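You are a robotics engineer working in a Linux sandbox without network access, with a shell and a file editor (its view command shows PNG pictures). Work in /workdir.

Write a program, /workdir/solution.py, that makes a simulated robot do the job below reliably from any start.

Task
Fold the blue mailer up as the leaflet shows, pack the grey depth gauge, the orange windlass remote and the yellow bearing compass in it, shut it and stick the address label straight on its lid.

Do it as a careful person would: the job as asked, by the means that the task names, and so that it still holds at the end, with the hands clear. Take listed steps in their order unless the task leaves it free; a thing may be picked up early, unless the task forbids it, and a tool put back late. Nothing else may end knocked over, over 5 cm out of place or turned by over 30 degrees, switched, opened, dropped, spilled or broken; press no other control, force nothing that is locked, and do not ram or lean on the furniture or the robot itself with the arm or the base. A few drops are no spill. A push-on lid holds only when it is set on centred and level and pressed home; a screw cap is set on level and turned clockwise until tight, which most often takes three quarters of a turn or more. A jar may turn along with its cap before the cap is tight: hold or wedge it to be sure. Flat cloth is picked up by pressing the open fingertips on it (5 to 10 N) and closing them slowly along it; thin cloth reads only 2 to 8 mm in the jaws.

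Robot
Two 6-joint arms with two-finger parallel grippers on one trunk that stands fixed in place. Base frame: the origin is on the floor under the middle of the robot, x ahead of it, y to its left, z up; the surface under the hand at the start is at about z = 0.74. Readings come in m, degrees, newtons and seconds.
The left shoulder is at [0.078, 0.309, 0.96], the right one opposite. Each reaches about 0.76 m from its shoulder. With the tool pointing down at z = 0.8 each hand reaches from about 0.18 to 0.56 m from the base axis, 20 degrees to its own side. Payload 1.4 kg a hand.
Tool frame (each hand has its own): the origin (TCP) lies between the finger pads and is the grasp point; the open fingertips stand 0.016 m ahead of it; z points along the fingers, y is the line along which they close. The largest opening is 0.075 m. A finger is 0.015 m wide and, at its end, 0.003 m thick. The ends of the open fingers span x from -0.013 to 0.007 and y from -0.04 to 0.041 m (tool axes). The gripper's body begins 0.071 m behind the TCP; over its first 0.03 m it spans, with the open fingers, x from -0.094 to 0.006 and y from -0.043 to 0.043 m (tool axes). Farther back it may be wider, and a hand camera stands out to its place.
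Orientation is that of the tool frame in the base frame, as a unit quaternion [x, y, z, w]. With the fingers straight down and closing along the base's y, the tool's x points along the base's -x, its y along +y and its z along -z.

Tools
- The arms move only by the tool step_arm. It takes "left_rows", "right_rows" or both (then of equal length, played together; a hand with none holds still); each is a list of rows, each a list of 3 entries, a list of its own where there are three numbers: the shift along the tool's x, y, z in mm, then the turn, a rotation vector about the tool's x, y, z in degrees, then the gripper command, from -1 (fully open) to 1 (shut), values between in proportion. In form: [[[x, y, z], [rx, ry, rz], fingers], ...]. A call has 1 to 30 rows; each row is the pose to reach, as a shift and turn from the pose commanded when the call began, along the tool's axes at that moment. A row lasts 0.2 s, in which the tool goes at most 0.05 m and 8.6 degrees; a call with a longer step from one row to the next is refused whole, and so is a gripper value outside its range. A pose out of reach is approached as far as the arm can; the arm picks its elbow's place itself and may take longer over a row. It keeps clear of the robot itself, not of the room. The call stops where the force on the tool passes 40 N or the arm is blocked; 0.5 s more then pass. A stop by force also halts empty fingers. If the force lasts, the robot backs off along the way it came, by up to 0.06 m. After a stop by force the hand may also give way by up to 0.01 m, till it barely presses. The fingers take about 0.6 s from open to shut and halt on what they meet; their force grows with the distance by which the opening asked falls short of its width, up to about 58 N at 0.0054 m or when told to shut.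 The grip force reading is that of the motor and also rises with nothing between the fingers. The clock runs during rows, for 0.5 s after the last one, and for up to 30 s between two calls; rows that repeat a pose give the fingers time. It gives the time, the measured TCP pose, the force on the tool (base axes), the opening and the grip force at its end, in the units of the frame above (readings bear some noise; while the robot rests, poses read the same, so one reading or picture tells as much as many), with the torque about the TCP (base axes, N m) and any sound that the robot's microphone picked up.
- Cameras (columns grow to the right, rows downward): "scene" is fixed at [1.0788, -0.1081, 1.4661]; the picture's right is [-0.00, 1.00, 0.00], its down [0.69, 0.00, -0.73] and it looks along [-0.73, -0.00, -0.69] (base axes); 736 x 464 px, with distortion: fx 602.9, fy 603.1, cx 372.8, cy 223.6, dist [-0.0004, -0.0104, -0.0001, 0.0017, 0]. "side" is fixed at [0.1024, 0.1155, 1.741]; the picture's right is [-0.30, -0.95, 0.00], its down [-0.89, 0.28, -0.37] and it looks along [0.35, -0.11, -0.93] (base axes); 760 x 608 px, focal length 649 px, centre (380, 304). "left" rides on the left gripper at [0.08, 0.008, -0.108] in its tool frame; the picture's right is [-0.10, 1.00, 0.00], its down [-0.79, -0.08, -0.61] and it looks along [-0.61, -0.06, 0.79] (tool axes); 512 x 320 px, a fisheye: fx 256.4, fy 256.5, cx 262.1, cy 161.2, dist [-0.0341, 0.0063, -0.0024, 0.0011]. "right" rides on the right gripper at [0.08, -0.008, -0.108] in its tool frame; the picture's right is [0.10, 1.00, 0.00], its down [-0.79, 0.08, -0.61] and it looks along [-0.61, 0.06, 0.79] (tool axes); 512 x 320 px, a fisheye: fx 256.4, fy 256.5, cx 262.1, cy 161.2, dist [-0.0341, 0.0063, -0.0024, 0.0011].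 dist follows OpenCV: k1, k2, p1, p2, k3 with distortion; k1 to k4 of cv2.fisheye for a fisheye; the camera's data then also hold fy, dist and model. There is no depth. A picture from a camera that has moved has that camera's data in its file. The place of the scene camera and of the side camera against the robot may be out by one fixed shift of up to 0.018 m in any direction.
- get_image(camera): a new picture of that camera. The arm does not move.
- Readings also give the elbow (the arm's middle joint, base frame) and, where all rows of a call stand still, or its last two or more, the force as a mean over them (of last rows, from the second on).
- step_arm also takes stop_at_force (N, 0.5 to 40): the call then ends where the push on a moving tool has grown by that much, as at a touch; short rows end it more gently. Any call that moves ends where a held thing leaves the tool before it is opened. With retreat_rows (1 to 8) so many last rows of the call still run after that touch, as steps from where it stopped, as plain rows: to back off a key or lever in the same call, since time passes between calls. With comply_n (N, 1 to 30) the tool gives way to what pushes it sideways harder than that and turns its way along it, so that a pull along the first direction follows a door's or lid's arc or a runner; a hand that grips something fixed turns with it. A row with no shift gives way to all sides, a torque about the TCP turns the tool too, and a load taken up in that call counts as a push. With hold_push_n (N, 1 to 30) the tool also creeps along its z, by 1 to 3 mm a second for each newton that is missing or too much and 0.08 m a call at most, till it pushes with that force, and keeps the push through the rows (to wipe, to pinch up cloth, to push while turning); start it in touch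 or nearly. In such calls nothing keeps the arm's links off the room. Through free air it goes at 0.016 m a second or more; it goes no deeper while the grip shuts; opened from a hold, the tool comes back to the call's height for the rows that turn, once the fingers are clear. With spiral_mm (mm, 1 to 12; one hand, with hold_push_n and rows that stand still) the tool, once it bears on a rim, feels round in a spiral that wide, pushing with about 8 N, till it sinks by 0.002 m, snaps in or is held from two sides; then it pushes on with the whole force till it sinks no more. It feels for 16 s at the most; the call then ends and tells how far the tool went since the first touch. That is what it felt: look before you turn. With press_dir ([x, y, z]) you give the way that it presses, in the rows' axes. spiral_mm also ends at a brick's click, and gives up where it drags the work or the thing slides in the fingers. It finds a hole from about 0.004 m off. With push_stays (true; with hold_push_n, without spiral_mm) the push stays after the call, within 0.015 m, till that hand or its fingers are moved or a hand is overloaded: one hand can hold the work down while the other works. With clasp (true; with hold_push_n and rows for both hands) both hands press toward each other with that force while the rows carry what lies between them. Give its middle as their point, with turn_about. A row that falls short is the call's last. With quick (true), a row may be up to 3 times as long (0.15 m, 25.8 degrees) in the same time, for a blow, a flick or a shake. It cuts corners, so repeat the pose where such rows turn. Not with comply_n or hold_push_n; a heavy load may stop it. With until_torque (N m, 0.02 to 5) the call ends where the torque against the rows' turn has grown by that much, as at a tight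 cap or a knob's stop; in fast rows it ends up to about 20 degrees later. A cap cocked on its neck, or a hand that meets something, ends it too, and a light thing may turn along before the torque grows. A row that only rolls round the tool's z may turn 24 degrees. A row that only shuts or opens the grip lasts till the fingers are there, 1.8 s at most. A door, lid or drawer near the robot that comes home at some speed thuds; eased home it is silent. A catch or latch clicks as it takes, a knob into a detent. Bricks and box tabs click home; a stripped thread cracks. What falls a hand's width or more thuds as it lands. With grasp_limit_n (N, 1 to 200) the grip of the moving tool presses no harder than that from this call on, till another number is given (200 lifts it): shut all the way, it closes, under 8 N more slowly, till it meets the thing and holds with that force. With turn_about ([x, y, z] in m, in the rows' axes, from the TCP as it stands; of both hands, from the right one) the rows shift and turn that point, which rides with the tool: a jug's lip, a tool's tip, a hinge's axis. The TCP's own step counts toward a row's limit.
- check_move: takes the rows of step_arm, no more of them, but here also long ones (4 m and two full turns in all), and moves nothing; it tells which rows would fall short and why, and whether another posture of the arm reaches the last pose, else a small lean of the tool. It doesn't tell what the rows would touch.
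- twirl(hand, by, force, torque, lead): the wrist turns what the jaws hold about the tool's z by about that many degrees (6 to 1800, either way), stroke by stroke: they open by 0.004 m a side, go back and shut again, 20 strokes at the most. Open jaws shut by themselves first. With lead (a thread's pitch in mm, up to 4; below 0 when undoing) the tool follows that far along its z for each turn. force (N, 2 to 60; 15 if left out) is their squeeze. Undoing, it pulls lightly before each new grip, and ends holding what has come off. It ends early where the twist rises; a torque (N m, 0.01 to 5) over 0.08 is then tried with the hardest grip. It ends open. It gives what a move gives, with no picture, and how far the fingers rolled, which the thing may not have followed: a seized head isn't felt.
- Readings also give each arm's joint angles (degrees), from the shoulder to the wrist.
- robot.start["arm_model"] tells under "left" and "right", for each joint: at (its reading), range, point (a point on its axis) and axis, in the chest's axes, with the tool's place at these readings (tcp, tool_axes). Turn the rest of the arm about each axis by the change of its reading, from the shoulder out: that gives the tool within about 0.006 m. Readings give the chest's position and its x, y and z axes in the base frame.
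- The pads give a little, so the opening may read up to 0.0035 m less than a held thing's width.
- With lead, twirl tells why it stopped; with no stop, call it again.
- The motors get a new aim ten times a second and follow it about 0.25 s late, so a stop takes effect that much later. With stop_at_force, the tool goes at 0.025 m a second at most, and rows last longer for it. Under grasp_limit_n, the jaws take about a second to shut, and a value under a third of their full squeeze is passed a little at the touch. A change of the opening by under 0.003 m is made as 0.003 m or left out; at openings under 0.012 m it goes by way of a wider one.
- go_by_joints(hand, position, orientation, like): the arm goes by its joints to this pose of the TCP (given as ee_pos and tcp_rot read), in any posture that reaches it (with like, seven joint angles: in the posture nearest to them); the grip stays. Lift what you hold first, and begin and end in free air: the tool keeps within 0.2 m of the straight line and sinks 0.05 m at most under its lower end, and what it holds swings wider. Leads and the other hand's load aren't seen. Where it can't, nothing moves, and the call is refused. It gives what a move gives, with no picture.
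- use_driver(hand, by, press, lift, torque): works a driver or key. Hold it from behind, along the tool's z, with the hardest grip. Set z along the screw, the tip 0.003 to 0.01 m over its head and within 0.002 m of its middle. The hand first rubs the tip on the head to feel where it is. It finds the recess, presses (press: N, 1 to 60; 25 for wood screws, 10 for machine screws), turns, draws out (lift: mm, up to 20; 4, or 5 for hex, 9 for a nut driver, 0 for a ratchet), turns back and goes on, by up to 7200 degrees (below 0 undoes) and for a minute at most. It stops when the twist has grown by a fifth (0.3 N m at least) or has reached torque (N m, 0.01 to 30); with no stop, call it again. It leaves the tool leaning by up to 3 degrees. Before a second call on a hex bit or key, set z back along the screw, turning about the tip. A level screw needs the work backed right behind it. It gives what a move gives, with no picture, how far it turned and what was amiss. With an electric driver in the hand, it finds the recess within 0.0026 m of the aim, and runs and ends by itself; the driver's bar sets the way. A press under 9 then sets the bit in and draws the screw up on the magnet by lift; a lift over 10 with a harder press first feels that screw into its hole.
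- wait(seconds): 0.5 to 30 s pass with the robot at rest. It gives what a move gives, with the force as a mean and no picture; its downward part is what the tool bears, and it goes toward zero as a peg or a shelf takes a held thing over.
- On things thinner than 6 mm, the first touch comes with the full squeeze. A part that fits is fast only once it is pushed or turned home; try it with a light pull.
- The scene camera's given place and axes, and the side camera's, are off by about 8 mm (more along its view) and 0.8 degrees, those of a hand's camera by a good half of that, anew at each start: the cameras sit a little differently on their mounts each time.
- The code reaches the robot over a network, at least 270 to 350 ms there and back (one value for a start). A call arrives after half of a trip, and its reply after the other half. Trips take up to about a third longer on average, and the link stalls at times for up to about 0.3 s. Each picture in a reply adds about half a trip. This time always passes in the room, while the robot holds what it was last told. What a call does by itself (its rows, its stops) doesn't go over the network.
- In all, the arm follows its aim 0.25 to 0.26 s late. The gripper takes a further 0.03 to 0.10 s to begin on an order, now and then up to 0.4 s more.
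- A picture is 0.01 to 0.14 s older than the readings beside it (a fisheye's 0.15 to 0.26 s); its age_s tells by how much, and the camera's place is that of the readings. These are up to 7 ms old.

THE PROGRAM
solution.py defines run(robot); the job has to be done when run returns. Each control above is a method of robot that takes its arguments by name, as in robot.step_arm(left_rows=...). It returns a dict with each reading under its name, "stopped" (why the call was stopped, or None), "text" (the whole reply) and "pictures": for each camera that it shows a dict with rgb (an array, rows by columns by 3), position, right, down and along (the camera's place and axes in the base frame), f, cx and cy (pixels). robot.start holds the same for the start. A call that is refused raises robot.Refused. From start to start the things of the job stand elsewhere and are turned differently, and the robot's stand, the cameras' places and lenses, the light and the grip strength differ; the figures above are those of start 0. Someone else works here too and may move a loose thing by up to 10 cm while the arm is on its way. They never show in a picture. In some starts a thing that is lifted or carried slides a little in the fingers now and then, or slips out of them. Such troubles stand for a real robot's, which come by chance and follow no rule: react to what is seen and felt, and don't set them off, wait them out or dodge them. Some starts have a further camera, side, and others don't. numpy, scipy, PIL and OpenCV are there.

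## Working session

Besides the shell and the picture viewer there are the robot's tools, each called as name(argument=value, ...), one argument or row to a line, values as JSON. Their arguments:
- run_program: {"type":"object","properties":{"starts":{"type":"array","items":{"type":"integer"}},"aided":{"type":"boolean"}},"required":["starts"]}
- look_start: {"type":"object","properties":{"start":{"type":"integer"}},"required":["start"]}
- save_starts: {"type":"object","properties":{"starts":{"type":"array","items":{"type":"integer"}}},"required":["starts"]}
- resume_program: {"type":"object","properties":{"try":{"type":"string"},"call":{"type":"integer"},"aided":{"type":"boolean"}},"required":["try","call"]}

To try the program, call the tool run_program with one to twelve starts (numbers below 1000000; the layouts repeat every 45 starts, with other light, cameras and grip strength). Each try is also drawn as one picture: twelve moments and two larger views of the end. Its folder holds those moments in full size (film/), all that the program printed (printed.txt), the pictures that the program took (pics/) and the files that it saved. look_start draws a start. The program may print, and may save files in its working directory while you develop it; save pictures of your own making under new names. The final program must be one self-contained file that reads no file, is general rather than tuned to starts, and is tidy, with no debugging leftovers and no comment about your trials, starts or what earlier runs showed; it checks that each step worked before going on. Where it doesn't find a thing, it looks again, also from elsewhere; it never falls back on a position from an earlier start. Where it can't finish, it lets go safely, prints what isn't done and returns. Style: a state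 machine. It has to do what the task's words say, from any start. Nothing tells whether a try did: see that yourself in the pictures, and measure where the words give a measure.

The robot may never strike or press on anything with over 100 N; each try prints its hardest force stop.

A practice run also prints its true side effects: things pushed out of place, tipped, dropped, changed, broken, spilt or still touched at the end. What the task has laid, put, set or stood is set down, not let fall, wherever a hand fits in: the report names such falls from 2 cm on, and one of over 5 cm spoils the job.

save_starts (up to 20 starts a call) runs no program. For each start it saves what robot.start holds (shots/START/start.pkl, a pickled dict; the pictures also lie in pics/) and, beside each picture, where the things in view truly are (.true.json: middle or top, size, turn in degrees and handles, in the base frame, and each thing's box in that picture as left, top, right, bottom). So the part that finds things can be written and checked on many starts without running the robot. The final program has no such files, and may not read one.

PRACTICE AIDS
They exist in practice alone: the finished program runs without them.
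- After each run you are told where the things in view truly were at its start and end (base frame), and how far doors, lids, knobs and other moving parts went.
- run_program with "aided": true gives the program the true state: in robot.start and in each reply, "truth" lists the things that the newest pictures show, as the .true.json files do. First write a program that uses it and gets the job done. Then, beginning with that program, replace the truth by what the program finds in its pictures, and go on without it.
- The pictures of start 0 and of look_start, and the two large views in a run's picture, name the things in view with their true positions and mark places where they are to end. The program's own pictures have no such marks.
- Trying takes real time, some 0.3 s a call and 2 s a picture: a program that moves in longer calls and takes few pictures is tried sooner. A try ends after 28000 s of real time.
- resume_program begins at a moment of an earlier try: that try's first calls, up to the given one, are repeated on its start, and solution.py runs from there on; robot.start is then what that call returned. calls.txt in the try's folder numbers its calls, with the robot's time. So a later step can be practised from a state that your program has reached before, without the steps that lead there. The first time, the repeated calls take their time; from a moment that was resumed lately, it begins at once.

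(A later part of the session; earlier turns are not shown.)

```bash
cd /workdir/dev && ls && cat mk.sh && cat dry.py && cat wet.py && wc -l p*.py x_dev.py
```

```text
dry
dry.py
dry_all.txt
e40.py
ed.py
hyp.pkl
last.py
lay.py
lib.py
mk.sh
mont.py
old
old2
p10_base.py
p15_body.py
p20_model.py
p25_view.py
p30_fit.py
p40_arm.py
p42_room.py
p44_things.py
p45_eyes.py
p50_work.py
p55_flap.py
p56_lid.py
p57_pack.py
p58_label.py
p60_hands.py
p70_job.py
pr.sh
prof.out
prof.py
syn.py
t36.py
t37.py
t38.py
t39.py
t_cal.py
things.pkl
tr.sh
util.py
wet.py
x_dev.py
zoom.py
#!/bin/bash
cd /workdir/dev; cat p[0-9][0-9]_*.py "$@" > ../solution.py; python3 -m py_compile ../solution.py; date
from lib import *
import multiprocessing as mp, sys
TH=pickle.load(open('things.pkl','rb')); PEEK=False
class Nobody:
    dry=1
    class Refused(Exception): pass
    def __init__(s,i): s.start=start(i)
def order(s,tool,**k):
    s.robot.n+=1; s.reply=dict(s.reply,stopped=None,text='')
    for h,a in s.arms.items():
        if tool=='step_arm' and h+'_rows' in k:
            a.reading=a.goal.copy(); j=s.robot.job
            a.opening=max(a.grip,a.opening if j.carrier==h and a.grip==0 and j.item else 0)
            if k.get('rate')==1.5: s.clicks+=1
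Motion.order=order
_play=Motion.play
def play(s,paths,**k):
    _play(s,paths,**k)
    for h,p in paths.items():
        if p[-1].told!=p[-1].opening: s.arms[h].opening=float(p[-1].opening)
    if k.get('rate')==1.5: s.clicks+=1
Motion.play=play
class F:
    quality=1
    def shows(s,n): return True
class Dry(Dev):
    def survey(j):
        i=j.i=I[0]; T=truth(i); B,m,L,q,c=TH[i]
        j.mailer=Mailer(on_table((*T['blue mailer']['centre'][:2],T['blue mailer']['yaw']+90))); j.eyes.calibrated=True
        for h in SIDE:
            v=j.eyes.last[h]=View(j.eyes.robot.start['pictures'][h]); v.camera=h; v.nominal=inverse(j.arms[h].nominal.tool(j.arms[h].reading))@v.pose
        j.eyes.view=lambda c:j.eyes.imagine(c,j.arms[c].pose) if c in SIDE else None
        if i in(3,16,21): L=frame(np.eye(3),({3:.69,16:.635,21:.635}[i],-.05,TABLE))
        j.note('board',B); j.note('leaflet',L); t=T['address label']; j.note('label',frame(turn(Z,t['yaw']+90),(*t['centre'][:2],FEEDER_TOP)))
        for n in ITEMS: j.note(n,frame(turn(Z,T[n]['yaw']),(*T[n]['centre'][:2],BOARD_TOP)))
        j.wish=vector(0.385,min(B[1,3]-0.34,-0.06),5)
        if len(sys.argv)>3:
            j.mailer=Mailer(on_table((.37,min(B[1,3]-.25,0),0)),{n:90. for n in NAMES[1:] if 'wing' not in n and n not in('lid','tuck')}|{'front':88,'back':88.5,'left top':80,'right top':80,'left inner':100,'right inner':100}); j.locked=list(SIDE); return 'lock the second wall'
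        return 'crease the flaps'
    def look(j,views,*a,**k): f=F(); f.views=views; return f
    def sight(j,name,views): j.note(name,j.places[name]); return True
    def grasp(j,hand,steps,force,thinnest=0): Job.grasp(j,hand,steps,force,-1)
refine=lambda views,shape,place,*a,**k:(place,1)
freeze=lambda j:None
I=[0]; OUT=[None]
def P(*a): LINES.append(' '.join(str(x) for x in a)); print(LINES[-1],file=OUT[0],flush=True)
import lib; lib.P=P; lib.refine=refine; lib.freeze=freeze; lib.PEEK=False
def one(i):
    I[0]=i; LINES.clear(); t=time.process_time(); OUT[0]=open('/workdir/dev/dry/%d.txt'%i,'w')
    j,state,sets=drive(Nobody(i),cls=Dry,until=sys.argv[2] if len(sys.argv)>2 else 'done',patience=5)
    return '%d %s calls %d slides %d cpu %.0f %s'%(i,state,j.motion.robot.n,sum('slide True' in l for l in LINES),time.process_time()-t,sets)
if __name__=='__main__':
    with mp.Pool(2) as pool:
        for r in pool.imap(one,eval(sys.argv[1])): print(r,flush=True)
# dry run with crude rendered pictures, to exercise the vision code paths
import sys, lib
real=dict(refine=lib.refine,freeze=lib.freeze)
from dry import *
import dry
lib.refine=real['refine']; lib.freeze=real['freeze']
def render(j,cam):
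    p=dict(j.eyes.robot.start['pictures'][cam]); v=View(p)
    if cam in SIDE:
        a=j.arms[cam]; v.pose=a.nominal.tool(a.reading)@NOM[cam]; p.update(position=v.pose[:3,3],right=v.pose[:3,0],down=v.pose[:3,1],along=v.pose[:3,2]); a.seen=np.zeros(6); v.pose=a.pose@NOM[cam]
    im=np.zeros_like(v.rgb); im[:]=(190,145,105); faces=[]
    def poly(P,c,bias=0):
        P=np.vstack([np.linspace(a,b,6) for a,b in zip(P,np.roll(P,-1,0))])
        if ((P-v.eye)@v.pose[:3,2]).min()>-.02: faces.append((size(P.mean(0)-v.eye)+bias,v.project(P),c))
    def prism(place,o,h,c,bias=0):
        for z in np.linspace(0,h,6): poly(carry(place,vector(*o.T,z)),c,bias-z*3)
    for n,m in zip(NAMES,j.mailer.frames()):
        k=.75+.25*abs(m[:3,2]@unit((.3,.2,1))); poly(carry(m,vector(*PANELS[n][3].T,CARD/2)),(k*75,k*115,k*170),.2*(n=='floor'))
    W=WORLD|{n:p for n,p in j.places.items() if n in ITEMS and p[1,3]<WORLD['board'][1,3]-.12}; prism(W['board'],BOARD.outlines[0],0,(85,120,105),1)
    for n,c in zip(ITEMS,((150,150,150),(230,115,50),(225,190,55))):
        if not(j.carrier and n==j.item) and not(n in j.packed and j.mailer.folds['lid']>30): prism(W[n],ITEMS[n].outlines[0],ITEMS[n].height,c)
    poly(carry(W['label'],vector(*LABEL.around[0].T,0)),(50,50,52))
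    if j.grip is None or np.ndim(j.grip)==2: poly(carry(W['label'],vector(*LABEL.outlines[0].T,0)),(235,235,235),-.1)
    elif not j.carrier: poly(carry(j.mailer.place@shift(*LABEL_SPOT),vector(*LABEL.outlines[0].T,0)),(235,235,235),-.1)
    for _,px,c in sorted(faces,key=lambda f:-f[0]): cv2.fillPoly(im,[(8*px).clip(-3e4,3e4).astype(np.int32)],tuple(float(x) for x in c),cv2.LINE_AA,3)
    p['rgb']=im; return p
NOM={}; WORLD={}
Nobody.get_image=lambda s,camera:dict(pictures={camera:render(JOB[0],camera)})
JOB=[0]
class Wet(Dry):
    look=Dev.look; sight=Dev.sight
    def survey(j):
        JOB[0]=j; r=Dry.survey(j); del j.eyes.view
        for h in SIDE: NOM[h]=j.eyes.last[h].nominal
        WORLD.update(j.places); WORLD.pop('leaflet')
        if r=='crease the flaps': j.places={}; return 'find the things'
        return r
Dry.look=Dev.look
dry.Dry=Wet; dry.Dry.__name__='Dry'
if __name__=='__main__': print(one(eval(sys.argv[1])))
   185 p10_base.py
    58 p15_body.py
    82 p20_model.py
    99 p25_view.py
   228 p30_fit.py
   226 p40_arm.py
   152 p42_room.py
    99 p44_things.py
   116 p45_eyes.py
   246 p50_work.py
   283 p55_flap.py
    90 p56_lid.py
    73 p57_pack.py
    58 p58_label.py
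   360 p60_hands.py
   382 p70_job.py
     5 prof.py
   123 x_dev.py
  2865 total
```

```bash
cd /workdir/dev && sed -i 's/def grasp(j,hand,steps,force,thinnest=0): Job.grasp(j,hand,steps,force,-1)/def grasp(j,hand,steps,force=25,thinnest=0): Job.grasp(j,hand,steps,force,-1)/' dry.py && cat x_dev.py && cat lib.py && cat e40.py tr.sh && export OMP_NUM_THREADS=1 OPENBLAS_NUM_THREADS=1 && (timeout 550 python3 dry.py "[6,11]" 2>&1 | tail -20)
```

```text
# ---- development harness
import sys, pickle, glob, os, time, traceback, collections
np.set_printoptions(precision=3,suppress=True,linewidth=200)
SHORT=lambda n:n.replace('blue mailer ','').replace('lid wing','wing').replace('wall top','top').replace(' wall','').replace('lid tuck','tuck').replace('tuck flap','tuck')
ABB=lambda k:k.replace('right ','R').replace('left ','L').replace(' ear','E').replace('front','fr').replace('back','bk')
class Spy:
    def __init__(s,robot,n=0): s.r=robot; s.n=n; s.truth={}; s.log=[]; s.job=None; s.fresh={}
    def __getattr__(s,k):
        a=getattr(s.r,k)
        if k in('start','Refused') or not callable(a): return a
        def f(**kw):
            try: r=a(**kw)
            finally: s.n+=1
            if k=='get_image':
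                for t in r.get('truth') or []: s.truth[t['name']]=t; s.fresh[t['name']]=s.n
                s.log.append(dict(n=s.n,cam=kw['camera'],truth=r.get('truth'),state=freeze(s.job)))
            elif r.get('stopped') or any(w in r.get('text','') for w in('out of reach','sound','click','heard')): P('  !!',s.n,r.get('stopped'),[l[:150] for l in r['text'].split('\n') if not l.startswith(('left_','right_','chest','time','stopped'))])
            return r
        return f
LINES=[]
def P(*a): LINES.append(' '.join(str(x) for x in a))
def freeze(j):
    def plain(o):
        if isinstance(o,dict): return {k:plain(v) for k,v in o.items() if k not in('robot','pictures','truth','arm_model','random','letting_go','step')}
        if isinstance(o,(list,tuple)): return type(o)(plain(v) for v in o)
        if type(o).__name__=='View': return dict(__cls='View',**{k:v for k,v in o.__dict__.items() if k in('size','focal','centre','fisheye','dist','nominal','camera')})
        if type(o).__name__ in('Arm','Motion','Eyes','Room','Mailer','Linkage') or o is j: return dict(__cls=type(o).__name__,**plain({k:v for k,v in o.__dict__.items() if not(k=='arms' and o is not j)}))
        if isinstance(o,np.ndarray): return o.copy()
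        return o
    return plain(j)
def thaw(d,robot,cls=None):
    def build(o):
        if isinstance(o,dict) and '__cls' in o:
            x=object.__new__((cls or Dev) if o is d else globals()[o['__cls']]); x.__dict__.update({k:build(v) for k,v in o.items() if k!='__cls'}); return x
        if isinstance(o,dict): return {k:build(v) for k,v in o.items()}
        if isinstance(o,(list,tuple)): return type(o)(build(v) for v in o)
        return o.copy() if isinstance(o,np.ndarray) else o
    j=build(d)
    for a in j.arms.values(): a.step=None
    for v in getattr(j.eyes,'last',{}).values(): v.mask=np.zeros(v.size[::-1],np.uint8)
    j.motion.arms=j.eyes.arms=j.arms; j.motion.robot=j.eyes.robot=robot; j.random=np.random.default_rng(1); j.letting_go=None
    for k,v in DEFAULTS.items(): j.__dict__.setdefault(k,copy.copy(v))
    return j
DEFAULTS={'cramped':False}
def true_folds(j): return {SHORT(t['name']):t['now'] for t in j.motion.robot.truth.values() if 'now' in t}
def brief(F): return ' '.join('%s=%.0f'%(ABB(k),v) for k,v in F.items() if abs(v)>=1.5 and not 88.5<v<91.5 or k in('lid',) and abs(v)>1.5)
def errs(j):
    T=true_folds(j); F=j.motion.robot.fresh
    return ' '.join('%s %.0f/%.0f'%(ABB(k),j.mailer.folds[k],v) for k,v in T.items() if abs(v-j.mailer.folds[k])>2.5 and k.split()[-1] not in('top',) and not(k.split()[0] in j.locked and 'inner' in k))
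def tr(j,n):
    t=j.motion.robot.truth.get({'label':'address label'}.get(n,n))
    return '%s yaw %.0f tilt %.0f'%(t['centre'],t['yaw'],t['tilt']) if t else '-'
def sp(p): return '(%.3f %.3f %.0f)'%tuple(p)
class Dev(Job):
    def choose(s,options,hold=None):
        t=time.process_time(); r=super().choose(options,hold)
        P('  choose %.1f'%r[0],r[1].hand[0],r[1].numbers.round(3).tolist(),s.margins(r[1].hand,r[1].build(*r[1].numbers[:,None]))[0].round(1) if r[0]<.7 else '',*(('help %.1f'%r[2].margin,r[2].numbers.round(2).tolist()) if r[2] else ()),'%.0fs'%(time.process_time()-t)); return r
    def station(s,errands):
        t=time.process_time(); r=super().station(errands); P('  station %.1f'%r[0],sp(r[1]),errands[0].hand[0],'%.0fs'%(time.process_time()-t)); return r
    def slide(s,spot):
        r=super().slide(spot); P('  slide',r,sp(spot),'->',sp(spot_of(s.mailer.place))); return r
    def look(s,views,*a,**k):
        f=super().look(views,*a,**k); R=k.get('ranges') or {}
        P('  ',s.motion.robot.n,'look',''.join(v.camera[0] for v in views),'q%.2f'%f.quality,sp(spot_of(s.mailer.place)),' '.join('%s=%.0f%s'%(ABB(n),f.mailer.folds[n],'' if f.shows(n) else '?') for n in R),'|',errs(s)); return f
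    def sight(s,name,views):
        r=super().sight(name,views); P('  ',s.motion.robot.n,'sight',name.split()[-1],r,'%.2f'%MATCH[0],sp(spot_of(s.places[name])) if r else '',tr(s,name)); return r
    def grasp(s,hand,steps,*a):
        try: super().grasp(hand,steps,*a)
        finally:
            if steps['shut']: P('  ',s.motion.robot.n,'grasp',hand[0],'%.1f'%(1000*s.arms[hand].opening))
MATCH=[0]; _refine=refine
def refine(*a,**k):
    r=_refine(*a,**k); MATCH[0]=r[1]; return r
_wait=Motion.wait
def _spy_wait(s,seconds):
    _wait(s,seconds)
    if seconds>=3 and isinstance(s.robot,Spy) and PEEK:
        j=s.robot.job; j.eyes.view('scene'); T=true_folds(j)
        P('  ',s.robot.n,'held',' '.join('%s=%.1f'%(ABB(n),T.get(n,-99)) for n in j.unsure),' '.join('%s op %.1f lag %.1f F %s'%(h[0],1000*a.opening,1000*apart(a.pose,a.meant)[0],a.force.round()) for h,a in s.arms.items() if a.load.any()))
Motion.wait=_spy_wait; PEEK=True
TRACED={'pinch','roll_in','shut_lid','lay_item','peel_label','lay_label'}
_order=Motion.order; CALLS=[]
def _spy_order(s,tool,**k):
    spy=s.robot; stack=[]; f=sys._getframe(1)
    while f: stack.append(f.f_code.co_name); f=f.f_back
    line=[fr.lineno for fr in traceback.extract_stack() if fr.name in TRACED|{'push_over','crank_over','squeeze_over'}]
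    try: _order(s,tool,**k)
    finally:
        if isinstance(spy,Spy) and spy.job is not None:
            j=spy.job; free=any(w in stack for w in('travel','settle','arrive','approach','recover','verify','prepare'))
            r=dict(n=spy.n,tool=tool,stack=stack[:8],line=line,t=s.reply['time'],stopped=s.reply['stopped'],args={a:b for a,b in k.items() if 'rows' not in a},rows={h:len(k.get(h+'_rows',())) for h in SIDE},
                arms={h:dict(pose=a.pose,meant=a.meant,aim=a.aim.copy(),goal=a.goal.copy(),reading=a.reading.copy(),load=np.array(a.load),force=a.force.copy(),opening=a.opening,grip=a.grip,squeeze=a.squeeze,moment=s.reply.get(h+'_moment')) for h,a in s.arms.items()},
                place=j.mailer.place if j.mailer else None)
            if PEEK and tool=='step_arm' and not free and (TRACED&set(stack) or 'push_over' in stack and 'front' in j.unsure):
                reply=spy.r.get_image(camera='scene'); spy.n+=1
                r['truth']=reply.get('truth'); spy.log.append(dict(n=spy.n,cam='scene',truth=r['truth'],state=freeze(j),peek=1))
            CALLS.append(r)
Motion.order=_spy_order
def stored(run,n): return pickle.load(open(glob.glob('/workdir/runs/%s*/cp.pkl'%run)[0],'rb'))[n]
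def drive(robot,resume=None,until='done',cls=None,patience=99,state=None):
    spy=Spy(robot); cps={}
    if resume:
        first,d=stored(*resume); spy.n=resume[1]; j=thaw(d,spy,cls); state=state or first
    else: j=(cls or Dev)(spy); state='survey'
    spy.job=j; visits=collections.Counter(); hurt=False; sets=[]; times=[]
    try:
        while state not in('done',until) and visits[state]<STATES[state][1] and len(sets)<=patience:
            visits[state]+=1
            try:
                if hurt: j.recover(); hurt=False
                cps[spy.n]=(state,freeze(j)); P('#',spy.n,state,'t%.0f cpu%.0f'%(j.motion.reply['time'],time.process_time()),'|',brief(true_folds(j)))
                state=getattr(j,STATES[state][0].__name__)()
            except Setback as e:
                w=[f.name for f in traceback.extract_tb(e.__traceback__)][1:]; P('  SETBACK',spy.n,e,'/'.join(w)); hurt=True; sets.append('%d %s: %s'%(spy.n,state,str(e)[:70]))
        if not hurt: cps[spy.n]=(state,freeze(j))
    except Exception: P(traceback.format_exc()); print(traceback.format_exc()[-900:])
    finally:
        if type(robot).__name__!='Nobody':
            pickle.dump(cps,open('cp.pkl','wb')); pickle.dump(spy.log,open('log.pkl','wb')); pickle.dump(CALLS,open('calls.pkl','wb')); open('trace.txt','w').write('\n'.join(LINES)+'\n')
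            print('END',state,spy.n,'t%.0f cpu%.0f'%(j.motion.reply['time'],time.process_time()),brief(true_folds(j))); print('\n'.join(sets[:8]))
    return j,state,sets
from util import *
import time
for f in sorted(glob.glob('/workdir/dev/p[0-7][0-9]_*.py'))+['/workdir/dev/x_dev.py']: exec(compile(open(f).read(),f,'exec'))
def true_mailer(T):
    m=[t for t in T if t['name']=='blue mailer'][0]
    return Mailer(frame(turn(Z,m['yaw']+90),(m['centre'][0],m['centre'][1],0.74)),{SHORT(t['name']):t['now'] for t in T if 'now' in t})
def overlay(view,mailer,scale=1,im=None):
    im=cv2.resize(view.rgb,None,fx=scale,fy=scale,interpolation=cv2.INTER_CUBIC) if im is None else im
    i,p,o,b=visible_edges(view,mailer.frames())
    for a,bb in zip((view.project(p)+0.5)*scale-0.5,b): cv2.circle(im,tuple(int(v) for v in a.round()),0 if scale<2 else 1,(255,0,255) if bb else (255,255,0),-1)
    return im
def tile(ims,n,name='a'):
    h=max(i.shape[0] for i in ims); w=max(i.shape[1] for i in ims)
    ims=[np.pad(i,((0,h-i.shape[0]),(0,w-i.shape[1]),(0,0))) for i in ims]
    while len(ims)%n: ims.append(0*ims[0])
    save(name,np.vstack([np.hstack(ims[j:j+n]) for j in range(0,len(ims),n)]))
def draw(steps,axes=(0,2),scale=1100,W=300,H=330,centre=(0.02,0.13),every=1):
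    ims=[]
    for s in steps[::every]:
        if s.card is None: continue
        im=np.full((H,W,3),255,np.uint8); B=inverse(s.card.place)
        px=lambda p:np.stack([(p[...,axes[0]]-centre[0])*scale+W/2,H/2-(p[...,axes[1]]-centre[1])*scale],-1).round().astype(np.int32)
        for n,m in zip(NAMES,s.card.frames()):
            o=PANELS[n][3]; cv2.polylines(im,[px(carry(B@m,vector(o[:,0],o[:,1],CARD/2)))],True,(0,0,255) if n in s.touch else(160,160,220),1)
        for b in moved_balls(B@s.pose,SHUT_HAND+scaled(JAW,s.opening)[...,None]*(0,.5,0,0)): cv2.circle(im,tuple(int(v) for v in px(b)),max(1,int(b[3]*scale)),(60,60,60),1)
        a=carry(B,s.at); cv2.line(im,tuple(int(v) for v in px(a)),tuple(int(v) for v in px(a+turned(B,s.force)*0.01)),(255,0,0),2)
        cv2.putText(im,'%.0f'%(1000*s.opening),(3,14),0,0.5,(0,0,0),1); ims.append(im)
    return ims
def folder(run): return glob.glob('/workdir/runs/%s*'%run)[0]
class Replay:
    start={}; truth={}; fresh={}; n=0
    def __init__(s,pics): s.pics=pics
    def get_image(s,camera): return dict(pictures={camera:s.pics[camera]})
def logs(run):
    L=pickle.load(open(folder(run)+'/log.pkl','rb'))
    F=sorted((f for f in glob.glob(folder(run)+'/pics/*.png') if not os.path.basename(f).startswith('000')),key=lambda f:int(os.path.basename(f).split('_')[0]))
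    G=[l for l in L if 'cam' in l]
    if len(F)!=len(G): print('pics',len(F),'log',len(G))
    for l,f in zip(G[::-1],F[::-1]): l['run']=run; l['file']=f
    return L
def picture(l): return l.get('pic') or loadpic(l['file'])
def replay(l):
    j=thaw(l['state'],Replay({l['cam']:picture(l)})); j.eyes.__dict__.setdefault('last',{}); return j,j.eyes.view(l['cam'])
def worst(j,h,M,n=3,other=None):
    a=j.arms[h]; R=[]
    for part,steps in M.parts.items():
        for k,s in enumerate(steps):
            if s.card is None: continue
            q=a.true.solve(s.pose)[0]; Q=Posture(a,q[None],np.array([s.opening]),s.yielding(a.true.frames(q))[None]); m=j.room.margins(Q,s.card.frames(),other,s.touch)[0]
            R.append((round(float(m.min()),2),part,k,m.round(1).tolist(),q.round().tolist()))
    for r in sorted(R)[:n]: print('   ',*r)


def run(robot): drive(robot,patience=4)
#!/bin/bash
# tr.sh run start from to : compact trace
awk -v a=${3:-0} -v b=${4:-99999} '{n=($1=="#"||$1=="!!"||$1=="SETBACK")?$2:$1; if(n~/^[0-9]+$/)c=n+0; if(c>=a&&c<=b)print}' /workdir/runs/$1*_start$2/trace.txt | sed 's/; the commanded pose is now.*//; s/\["[a-z]* joints allow[^]]*\]", *//; s/ (the readings are from after the stop)//; s/stopped in //; s/  */ /g' | cut -c1-${W:-160}
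    return _wrapreduction(a, np.maximum, 'max', axis, None, out,
                          keepdims=keepdims, initial=initial, where=where)
    return ufunc.reduce(obj, axis, dtype, out, **passkwargs)
           ~~~~~~~~~~~~^^^^^^^^^^^^^^^^^^^^^^^^^^^^^^^^^^^^^
ValueError: zero-size array to reduction operation maximum which has no identity

^^^^
  File "/workdir/dev/p55_flap.py", line 250, in bear_down
    swivel = np.max([abs(cross(step.at - pose[..., :3, 3], step.force)[..., 2] + step.moment[2])
                     for step in pushes if step.force[2] > -0.7 * size(step.force)], 0)
    return _wrapreduction(a, np.maximum, 'max', axis, None, out,
                          keepdims=keepdims, initial=initial, where=where)
    return ufunc.reduce(obj, axis, dtype, out, **passkwargs)
           ~~~~~~~~~~~~^^^^^^^^^^^^^^^^^^^^^^^^^^^^^^^^^^^^^
ValueError: zero-size array to reduction operation maximum which has no identity
```

```bash
cd /workdir/dev && cat p70_job.py
```

```text
# ---------------------------------------------------------------- the job

LABELLING = [(-0.028, 0.028), (-100, 100), (0, 40), EITHER, EITHER, (8, 40)]


class Job(Hands):
    """The states of the job. Each either finds its work done or does one step of it, and names the next state."""

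    def __init__(self, robot):
        super().__init__(robot)
        self.places = {}  # of the board, the leaflet, the label and the items that are not packed
        self.packed, self.front_top = [], 148
        self.grip = None  # the tool's pose in the frame of what it carries

    def note(self, name, place):
        """Keeps a thing's place, and the hands away from it."""
        self.places[name] = place
        if name == 'board':
            foot = on_table(spot_of(place) - (0, 0, 180 * round(yaw_of(place) / 180)))
            self.places[name] = shift(0, 0, BOARD_TOP - TABLE) @ foot
            self.room.add(name, foot, (*BOARD.half, BOARD_TOP - TABLE))
            self.room.add('basket', foot @ shift(0.07, 0.25, 0), (0.23, 0.15, 0.1))
        elif name == 'leaflet':
            self.room.add(name, place @ shift(-0.003, 0, 0) @ LEAFLET_BOX, (0.1, 0.23, 0.16))
        elif name == 'label':
            self.room.add('feeder', on_table(spot_of(place @ shift(FEEDER[0], 0, 0))), (0.06, 0.06, FEEDER_TOP - TABLE))
            self.room.add(name, place, (*LABEL.half, 0.001))
        else:
            self.room.add(name, place, (*ITEMS[name].half, ITEMS[name].height))

    def ground_at(self, place):
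        """The level and the shades of what an item would lie on there."""
        if (abs(carry(inverse(self.places['board']), place[:3, 3])[:2]) < BOARD.half).all():
            return BOARD_TOP, ('green',)
        if depth_inside('floor', carry(inverse(self.mailer.place), place[:3, 3])) > 0:
            return TABLE + CARD, ('blue',)
        return TABLE, GROUND

    def sight(self, name, views):
        """Looks for a thing where it was, and then everywhere; tells whether the views show it."""
        shape, level = {'board': (BOARD, BOARD_TOP), 'label': (LABEL, FEEDER_TOP)}.get(name) or (ITEMS[name], BOARD_TOP)
        for place in [self.places[name], None] if name in self.places else [None]:
            place, other = search(views, shape, level)[0] if place is None else place.copy(), None
            if name in ITEMS:
                place[2, 3], other = self.ground_at(place)
            place, match = refine(views, shape, place, (0.01, 0.01, 10), self.random, card=self.mailer.frames(),
                                  other=('dark', 'wood') if name == 'label' else other)
            if match > 0.42:
                self.note(name, place)
                return True
        return False

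    def seek_out(self, name, hand):
        """Looks for a thing from near by, and if need be from other places."""
        for wander in (0, 0.04, 0.1, 0.2):
            point = self.places[name][:3, 3] + wander * unit(self.random.normal(size=3) * (1, 1, 0))
            if self.sight(name, [self.behold(hand, point)] + (self.eyes.views(*self.eyes.fixed) if wander else [])):
                return
        raise Setback(f'the {name} is not to be seen')

    def approach(self, name, errand):
        """Takes a hand to the start of its errand at a loose thing, looks at that again, and gives the manoeuvre."""
        first, before = errand()['hover'][0], self.places[name]
        self.travel(errand.hand, first.pose, first.told)
        seen = self.sight(name, self.eyes.views(errand.hand, 'scene'))
        way, angle = apart(before, self.places[name])
        if not seen or way > 0.012 or angle > 10:
            raise Setback(f'the {name} is not where it was')
        self.room.remove(name)
        steps = errand()
        self.motion.move(errand.hand, steps['hover'])
        self.motion.settle([errand.hand])
        return steps

    def survey(self):
        self.find_blank()
        self.calibrate()
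        return 'find the things'

    def find_things(self):
        middle = self.mailer.place[:3, 3]
        near = [self.behold(hand, middle + (0.17, 0.22 * s, 0), unit(2 * X - Z)) for hand, s in SIDE.items()]
        views = self.look(near + self.eyes.views(*self.eyes.fixed)).views
        leaflet, score = search(views[:2], LEAFLET, TABLE, 0.003, 2, yaws=(-14, 15),
                                region=(middle[0] + 0.22, middle[0] + 0.55, middle[1] - 0.45, middle[1] + 0.45))
        if score > 0.45:
            self.note('leaflet', leaflet)
        for name in ('board', 'label', *ITEMS):
            if not self.sight(name, views):
                raise Setback(f'the {name} is not to be seen')
        self.wish = vector(0.385, min(self.places['board'][1, 3] - 0.34, -0.06), 5)
        return 'crease the flaps'

    def crease_flaps(self):
        """Creases the inner walls, so that a finger fits under them, and stands the back ears up."""
        folds = self.mailer.folds
        inners = [side + ' inner' for side in SIDE if folds[side + ' inner'] < 9]
        ears = sorted((side + ' back ear' for side in ('right', 'left') if folds[side + ' back ear'] < 76), key=lambda name: -folds[name])
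        for name in inners:
            if not ears or (folds[ears[0]] < 6 and self.choose(self.pinching(name, (-0.012, 0.012)))[0] > TIGHT):
                self.pinch(name, (-0.012, 0.012))
                return 'crease the flaps'
        if not ears:
            return 'lift the back'
        if folds[ears[0]] < 6:
            self.pinch(max(ears, key=lambda name: min(self.choose(self.pinching(name, (0.075, 0.104)))[0], ROOMY)), (0.075, 0.104))
        else:
            self.push_over(ears[0], (0.075, 0.104), 148, 15)
        return 'crease the flaps'

    def hoisting(self, tops, end=None):
        return [option for top in tops for side in ('right', 'left')
                for option in self.cranking(side + ' back ear', 'back', [top], BACK_EAR_GRIP, [side], end)]

    def lift_back(self):
        """Creases the back wall, which lifts the lid off the table."""
        back = self.mailer.folds['back']
        if back > 35:
            return 'fold the front'
        self.crank_over('back', self.hoisting([78] if back > 18 else [78, 58]), dict.fromkeys(['back'] + self.handles(), 3))
        return 'lift the back'

    def fold_front(self):
        front = self.mailer.folds['front']
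        if front > 85.5:
            return 'fold the ears'
        if front < 17:
            self.pinch('front', (-0.085, 0.085))
        else:
            self.front_top = min(self.front_top + (88 - front) / 0.6, 156) if front > 70 else 148
            self.push_over('front', (-0.085, 0.085), self.front_top, 21)
        return 'fold the front'

    def fold_ears(self):
        for name in [side + part for part in (' front ear', ' back ear') for side in ('right', 'left')]:
            angle, along = self.mailer.folds[name], (-0.112, -0.085) if 'front' in name else (0.085, 0.112)
            if not 76 < angle < 97:
                options = self.cranking(name, name, [147 if angle < 90 else 86], [along, (0.02, 0.045), (-130, 130), EITHER],
                                        hands_for(name), 85)
                self.crank_over(name, options, {name: 3}, 25)
                return 'fold the ears'
        return 'lock the first wall'

    def lock_first_wall(self):
        """One hand raises the back wall by its ear and holds it, while the other rolls the far side wall in."""
        if self.locked:
            return 'lock the second wall'
        options = [[hoist, self.rolling(OTHER[hoist.hand], {'back': 90})] for hoist, in self.hoisting([92], 92)]
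        worker, steps = self.begin(options, self.bearing_down(), dict.fromkeys(['back'] + self.handles(), 3))
        hand, side, last = worker.hand, OTHER[worker.hand], steps['work'][-1]
        self.grasp(hand, steps, 200)
        self.unsure = {'back': (30, 90)}
        self.motion.move(hand, steps['work'])
        self.motion.move(hand, [Step(last.pose, CARD, -8 * Z, told=0, moment=last.moment)] * 2)
        self.mailer = self.mailer.folded({'back': 89})
        self.let_go()
        self.letting_go = hand, steps['leave']
        self.look(self.eyes.views(side, 'scene'), doubts={'back': 3, 'lid': 3})
        if self.mailer.folds['back'] < 84:
            raise Setback('the back wall is not upright')
        roller = self.plan(self.rolling(side), self.posture(hand))
        if roller.margin < 0.05:
            raise Setback('there is no room to roll the side wall in')
        self.roll_in(side, self.arrive(roller, {side + ' inner': 3}))
        return 'lock the first wall'

    def lock_second_wall(self):
        self.wish = vector(0.37, min(self.places['board'][1, 3] - 0.23, 0), 0)
        if len(self.locked) == 2:
            return 'fetch an item'
        side = OTHER[self.locked[0]]
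        self.roll_in(side, self.begin([[self.rolling(side)]], self.bearing_down(), {side + ' inner': 3})[1])
        return 'lock the second wall'

    @property
    def item(self):
        """The item that is to be packed next."""
        return next((name for name in ITEMS if name not in self.packed), None)

    def laying(self, grip, cant, spin):
        shape = ITEMS[self.item]
        slot = self.mailer.place @ shift(*SLOTS[self.item], CARD) @ frame(turn(Z, spin if shape.turns == 1 else 90 + 90 * sign(spin)))
        return lay(self.mailer, shape, slot, grip, cant)

    def fetch_item(self):
        name = self.item
        if name is None:
            return 'fold the lid flaps'
        self.park('right')
        self.seek_out(name, 'left')
        self.room.remove(name)
        shape, round_one = ITEMS[name], ITEMS[name].turns == 1
        along = 0.4 * shape.half[0] * (not round_one)
        bounds = [(-along, along), (-45, 45), EITHER, (-180, 180) if round_one else (-32, 32), (-8, 8)]

        def taking(place, *p):
            return take(self.mailer, shape, place, item_grip(shape, *p[:3]), *p[3:])

        def packing(*p):
            return fetching(taking(self.places[name], *p[:5]), self.laying(item_grip(shape, *p[:3]), *p[5:]))

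        def nudging(times):
            def build(face, offset, length, *p):
                after, steps = nudge(self.mailer, shape, self.places[name], face, offset, length, *p[:3])
                low = moved_balls(shift(0, 0, 0.02) @ after, item_balls(shape) - (0, 0, 0.009, 0))
                steps.margins = [self.room.gaps(low).min(-1) / 0.004 + 1]
                return fetching(steps, taking(nudge(self.mailer, shape, self.places[name], face, offset, times * length, *p[:3])[0], *p[3:]))
            return Errand('left', build, [(0, 3.99), (-0.75, 0.75), (0.015, 0.04)] + ANY_LEAN + bounds)

        if self.choose(either(SIDE, lambda *p: taking(self.places[name], *p), bounds))[0] < 0.3:
            pusher = self.roomiest(map(nudging, (1, 2, 3)), self.parked('right'), 0.2)
            if pusher.margin > 0.05:
                steps = self.approach(name, pusher)
                self.motion.move('left', steps['enter'] + steps['work'] + steps['leave'], speed=0.006)
                self.note(name, nudge(self.mailer, shape, self.places[name], *pusher.numbers[:6])[0])
                return 'fetch an item'
        worker = self.prepare(either(SIDE, packing, bounds + [(-12, 12), (-180, 180)]))[0]
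        self.park(OTHER[worker.hand])
        steps = self.approach(name, worker)
        self.grasp(worker.hand, steps, 25, 2 * shape.half[1] - 0.008)
        self.carrier, self.grip = worker.hand, item_grip(shape, *worker.numbers[:3])
        self.motion.move(worker.hand, steps['lift'], speed=0.015)
        return 'lay the item'

    def lay_item(self):
        name, hand = self.item, self.carrier
        shape = ITEMS[name]
        if self.arms[hand].opening < 2 * shape.half[1] - 0.008:
            self.carrier = None
            print(f'The {name} has slipped out of the fingers.')
            return 'fetch an item'
        self.park(OTHER[hand])
        worker = self.plan(Errand(hand, lambda *p: self.laying(self.grip, *p), [(-12, 12), (-180, 180)]), self.posture(OTHER[hand]))
        steps = self.arrive(worker, held=moved_balls(inverse(self.grip), item_balls(shape)))
        self.motion.move(hand, steps['lower'], speed=0.012)
        self.carrier, self.places[name] = None, steps['lower'][-1].pose @ inverse(self.grip)
        self.motion.move(hand, steps['leave'], speed=0.012, slips=3)
        self.places[name] = shift(0, 0, CARD) @ on_table(spot_of(self.places[name]))
        if not self.sight(name, self.eyes.views(hand)):
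            self.seek_out(name, hand)
        if self.ground_at(self.places[name])[1] == ('blue',):
            self.room.remove(name)
            self.packed.append(name)
        return 'fetch an item'

    def fold_lid_flaps(self):
        folds = self.mailer.folds
        for name in ('right wing', 'left wing'):
            if folds[name] < 35:
                options = self.cranking(name, name, (110, 98), [(0.15, 0.235), (0.015, 0.048), (-100, 100), EITHER], [name.split()[0]], gap=0.018)
                self.crank_over(name, options, {name: 3, 'lid': 3})
                return 'fold the lid flaps'
            if folds[name] < 83:
                self.squeeze_over(name, 158)
                return 'fold the lid flaps'
        if folds['tuck'] > 36:
            return 'shut the lid'
        options = self.cranking('tuck', 'tuck', (90, 80), [(-0.08, 0.08), (0.012, 0.05), (-110, 110), EITHER], SIDE, gap=0.018)
        self.crank_over('tuck', options, {'tuck': 3, 'lid': 3})
        return 'fold the lid flaps'

    def labelling(self):
        def build(across, askew, pitch, flip, about, slope):
            shut = self.mailer.folded({'lid': 90, 'tuck': 90})
            steps = fetching(peel(shut, self.places['label'], across, askew, pitch, flip),
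                             apply_label(shut, label_grip(across, askew, pitch, flip), pitch, about, slope))
            steps.liking = steps.liking - (pitch / 50) ** 2 - (askew / 150) ** 2
            return steps

        self.room.remove('label')
        return Errand('right', build, LABELLING)

    def shut_lid(self):
        """One hand leads the tuck behind the front wall, while the other bears on the lid and then presses it home."""
        if self.mailer.folds['lid'] > 83:
            return 'peel the label'

        def steadying(worker):
            return [Errand(OTHER[worker.hand], lambda *p: steady(self.mailer, *p),
                           [(worker.numbers[0] - 0.015, worker.numbers[0] + 0.015), (-180, 180), (-45, 45), (-45, 45)])]

        options = either(SIDE, lambda *p: lead_tuck(self.mailer, *p), [(-0.03, 0.03), (-15, 25), (25, 65), (-35, 35), EITHER])
        worker, helper = self.prepare([option + [self.labelling()] for option in options], steadying)
        hand, other = worker.hand, helper.hand
        self.park(other)
        steps = self.arrive(worker, {'tuck': 3, 'lid': 3})
        start, ready = self.mailer, helper()['hover'][0]
        self.unsure = {'lid': (0, 92), 'tuck': (40, 100)}
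        self.motion.move(hand, steps['enter'], speed=0.012)
        self.motion.move(hand, steps['tip'], speed=0.008)
        self.mailer = steps['tip'][-1].card
        self.travel(other, ready.pose, 0)
        self.look(self.eyes.views(*SIDE, 'scene'), 0.006, 2, {'lid': 4, 'tuck': 4})
        self.mailer = start.at(self.mailer.place)
        steps, holds = worker(), helper()
        self.mailer = holds['lead'][-1].card
        self.motion.move(other, holds['hover'] + holds['enter'], speed=0.01)
        bent = 1 + int(np.argmax([step.card.folds['tuck'] for step in steps['lead']]))
        self.motion.follow({hand: steps['lead'][:bent], other: holds['lead'][:bent]}, speed=0.005)
        self.mailer = steps['lead'][bent - 1].card
        self.look(self.eyes.views(*SIDE, 'scene'), 0.006, 2, {'lid': 4, 'tuck': 5})
        self.mailer = start.at(self.mailer.place)
        steps, holds = worker(), helper()
        self.mailer = holds['lead'][-1].card
        self.motion.follow({hand: steps['lead'][bent - 1:], other: holds['lead'][bent - 1:]}, speed=0.005)
        self.motion.play({hand: steps['leave'], other: holds['hold']}, speed=0.005)
        self.motion.move(other, holds['press'], speed=0.005)
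        self.motion.wait(10)
        self.motion.move(other, holds['leave'], speed=0.008)
        self.mailer, self.unsure = holds['leave'][-1].card, {'lid': (40, 92), 'tuck': (45, 100)}
        self.park(other)
        self.verify(hand, {})
        return 'shut the lid'

    def peel_label(self):
        self.park('left')
        self.seek_out('label', 'right')
        worker = self.prepare([[self.labelling()]])[0]
        steps = self.approach('label', worker)
        self.motion.move('right', steps['enter'], speed=0.01)
        self.motion.settle(['right'])
        self.motion.move('right', steps['shut'], grasp_limit_n=200)
        self.motion.move('right', steps['lift'], speed=0.006)
        self.carrier, self.grip = 'right', worker.numbers[:4]
        return 'lay the label'

    def lay_label(self):
        pitch = self.grip[2]
        worker = self.plan(Errand('right', lambda *p: apply_label(self.mailer, label_grip(*self.grip), pitch, *p), LABELLING[4:]),
                           self.posture('left'))
        held = moved_balls(inverse(label_point(-pitch) @ label_grip(*self.grip)), vector([0, 0.03, 0.03], [0, -0.02, 0.02], 0, 0.015))
        self.travel('right', shift(0, 0, 0.04) @ worker()['hover'][0].pose, 0, held, settle=False)
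        self.look([self.behold('left', carry(self.mailer.place, LABEL_SPOT), -Y), self.eyes.view('scene')])
        steps = worker()
        self.motion.move('right', steps['hover'])
        self.motion.settle(['right'])
        self.motion.move('right', steps['lower'], speed=0.006)
        self.carrier = None
        self.motion.move('right', [step for step in steps['leave'] for _ in range(2)], speed=0.006, slips=3)
        return 'press the label'

    def press_label(self):
        self.park('left')
        spot = self.mailer.place @ shift(*LABEL_SPOT)
        views = self.look([self.behold('right', spot[:3, 3]), self.eyes.view('scene')]).views
        place, match = refine(views, LABEL, self.mailer.place @ shift(*LABEL_SPOT), (0.02, 0.02, 15), self.random, other=('blue',))
        if match < 0.42:
            raise Setback('the label is not on the lid')
        on_lid = inverse(self.mailer.place) @ place
        worker, steps = self.begin(either(('right', 'left'), lambda *p: dab(self.mailer, self.mailer.place @ on_lid, *p), [EITHER, (-30, 30)]))
        self.motion.move(worker.hand, steps['work'] + steps['leave'], speed=0.012)
        self.unsure = {'lid': (50, 92)}
        self.verify(worker.hand, {})
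        return 'clear away'

    def clear_away(self):
        for hand in SIDE:
            self.park(hand)
        return 'done'


# state: (what it does, how often it may be entered)
STATES = {
    'survey': (Job.survey, 4),
    'find the things': (Job.find_things, 4),
    'crease the flaps': (Job.crease_flaps, 18),
    'lift the back': (Job.lift_back, 8),
    'fold the front': (Job.fold_front, 14),
    'fold the ears': (Job.fold_ears, 10),
    'lock the first wall': (Job.lock_first_wall, 6),
    'lock the second wall': (Job.lock_second_wall, 6),
    'fetch an item': (Job.fetch_item, 20),
    'lay the item': (Job.lay_item, 12),
    'fold the lid flaps': (Job.fold_lid_flaps, 14),
    'shut the lid': (Job.shut_lid, 6),
    'peel the label': (Job.peel_label, 5),
    'lay the label': (Job.lay_label, 4),
    'press the label': (Job.press_label, 4),
    'clear away': (Job.clear_away, 3),
}
```

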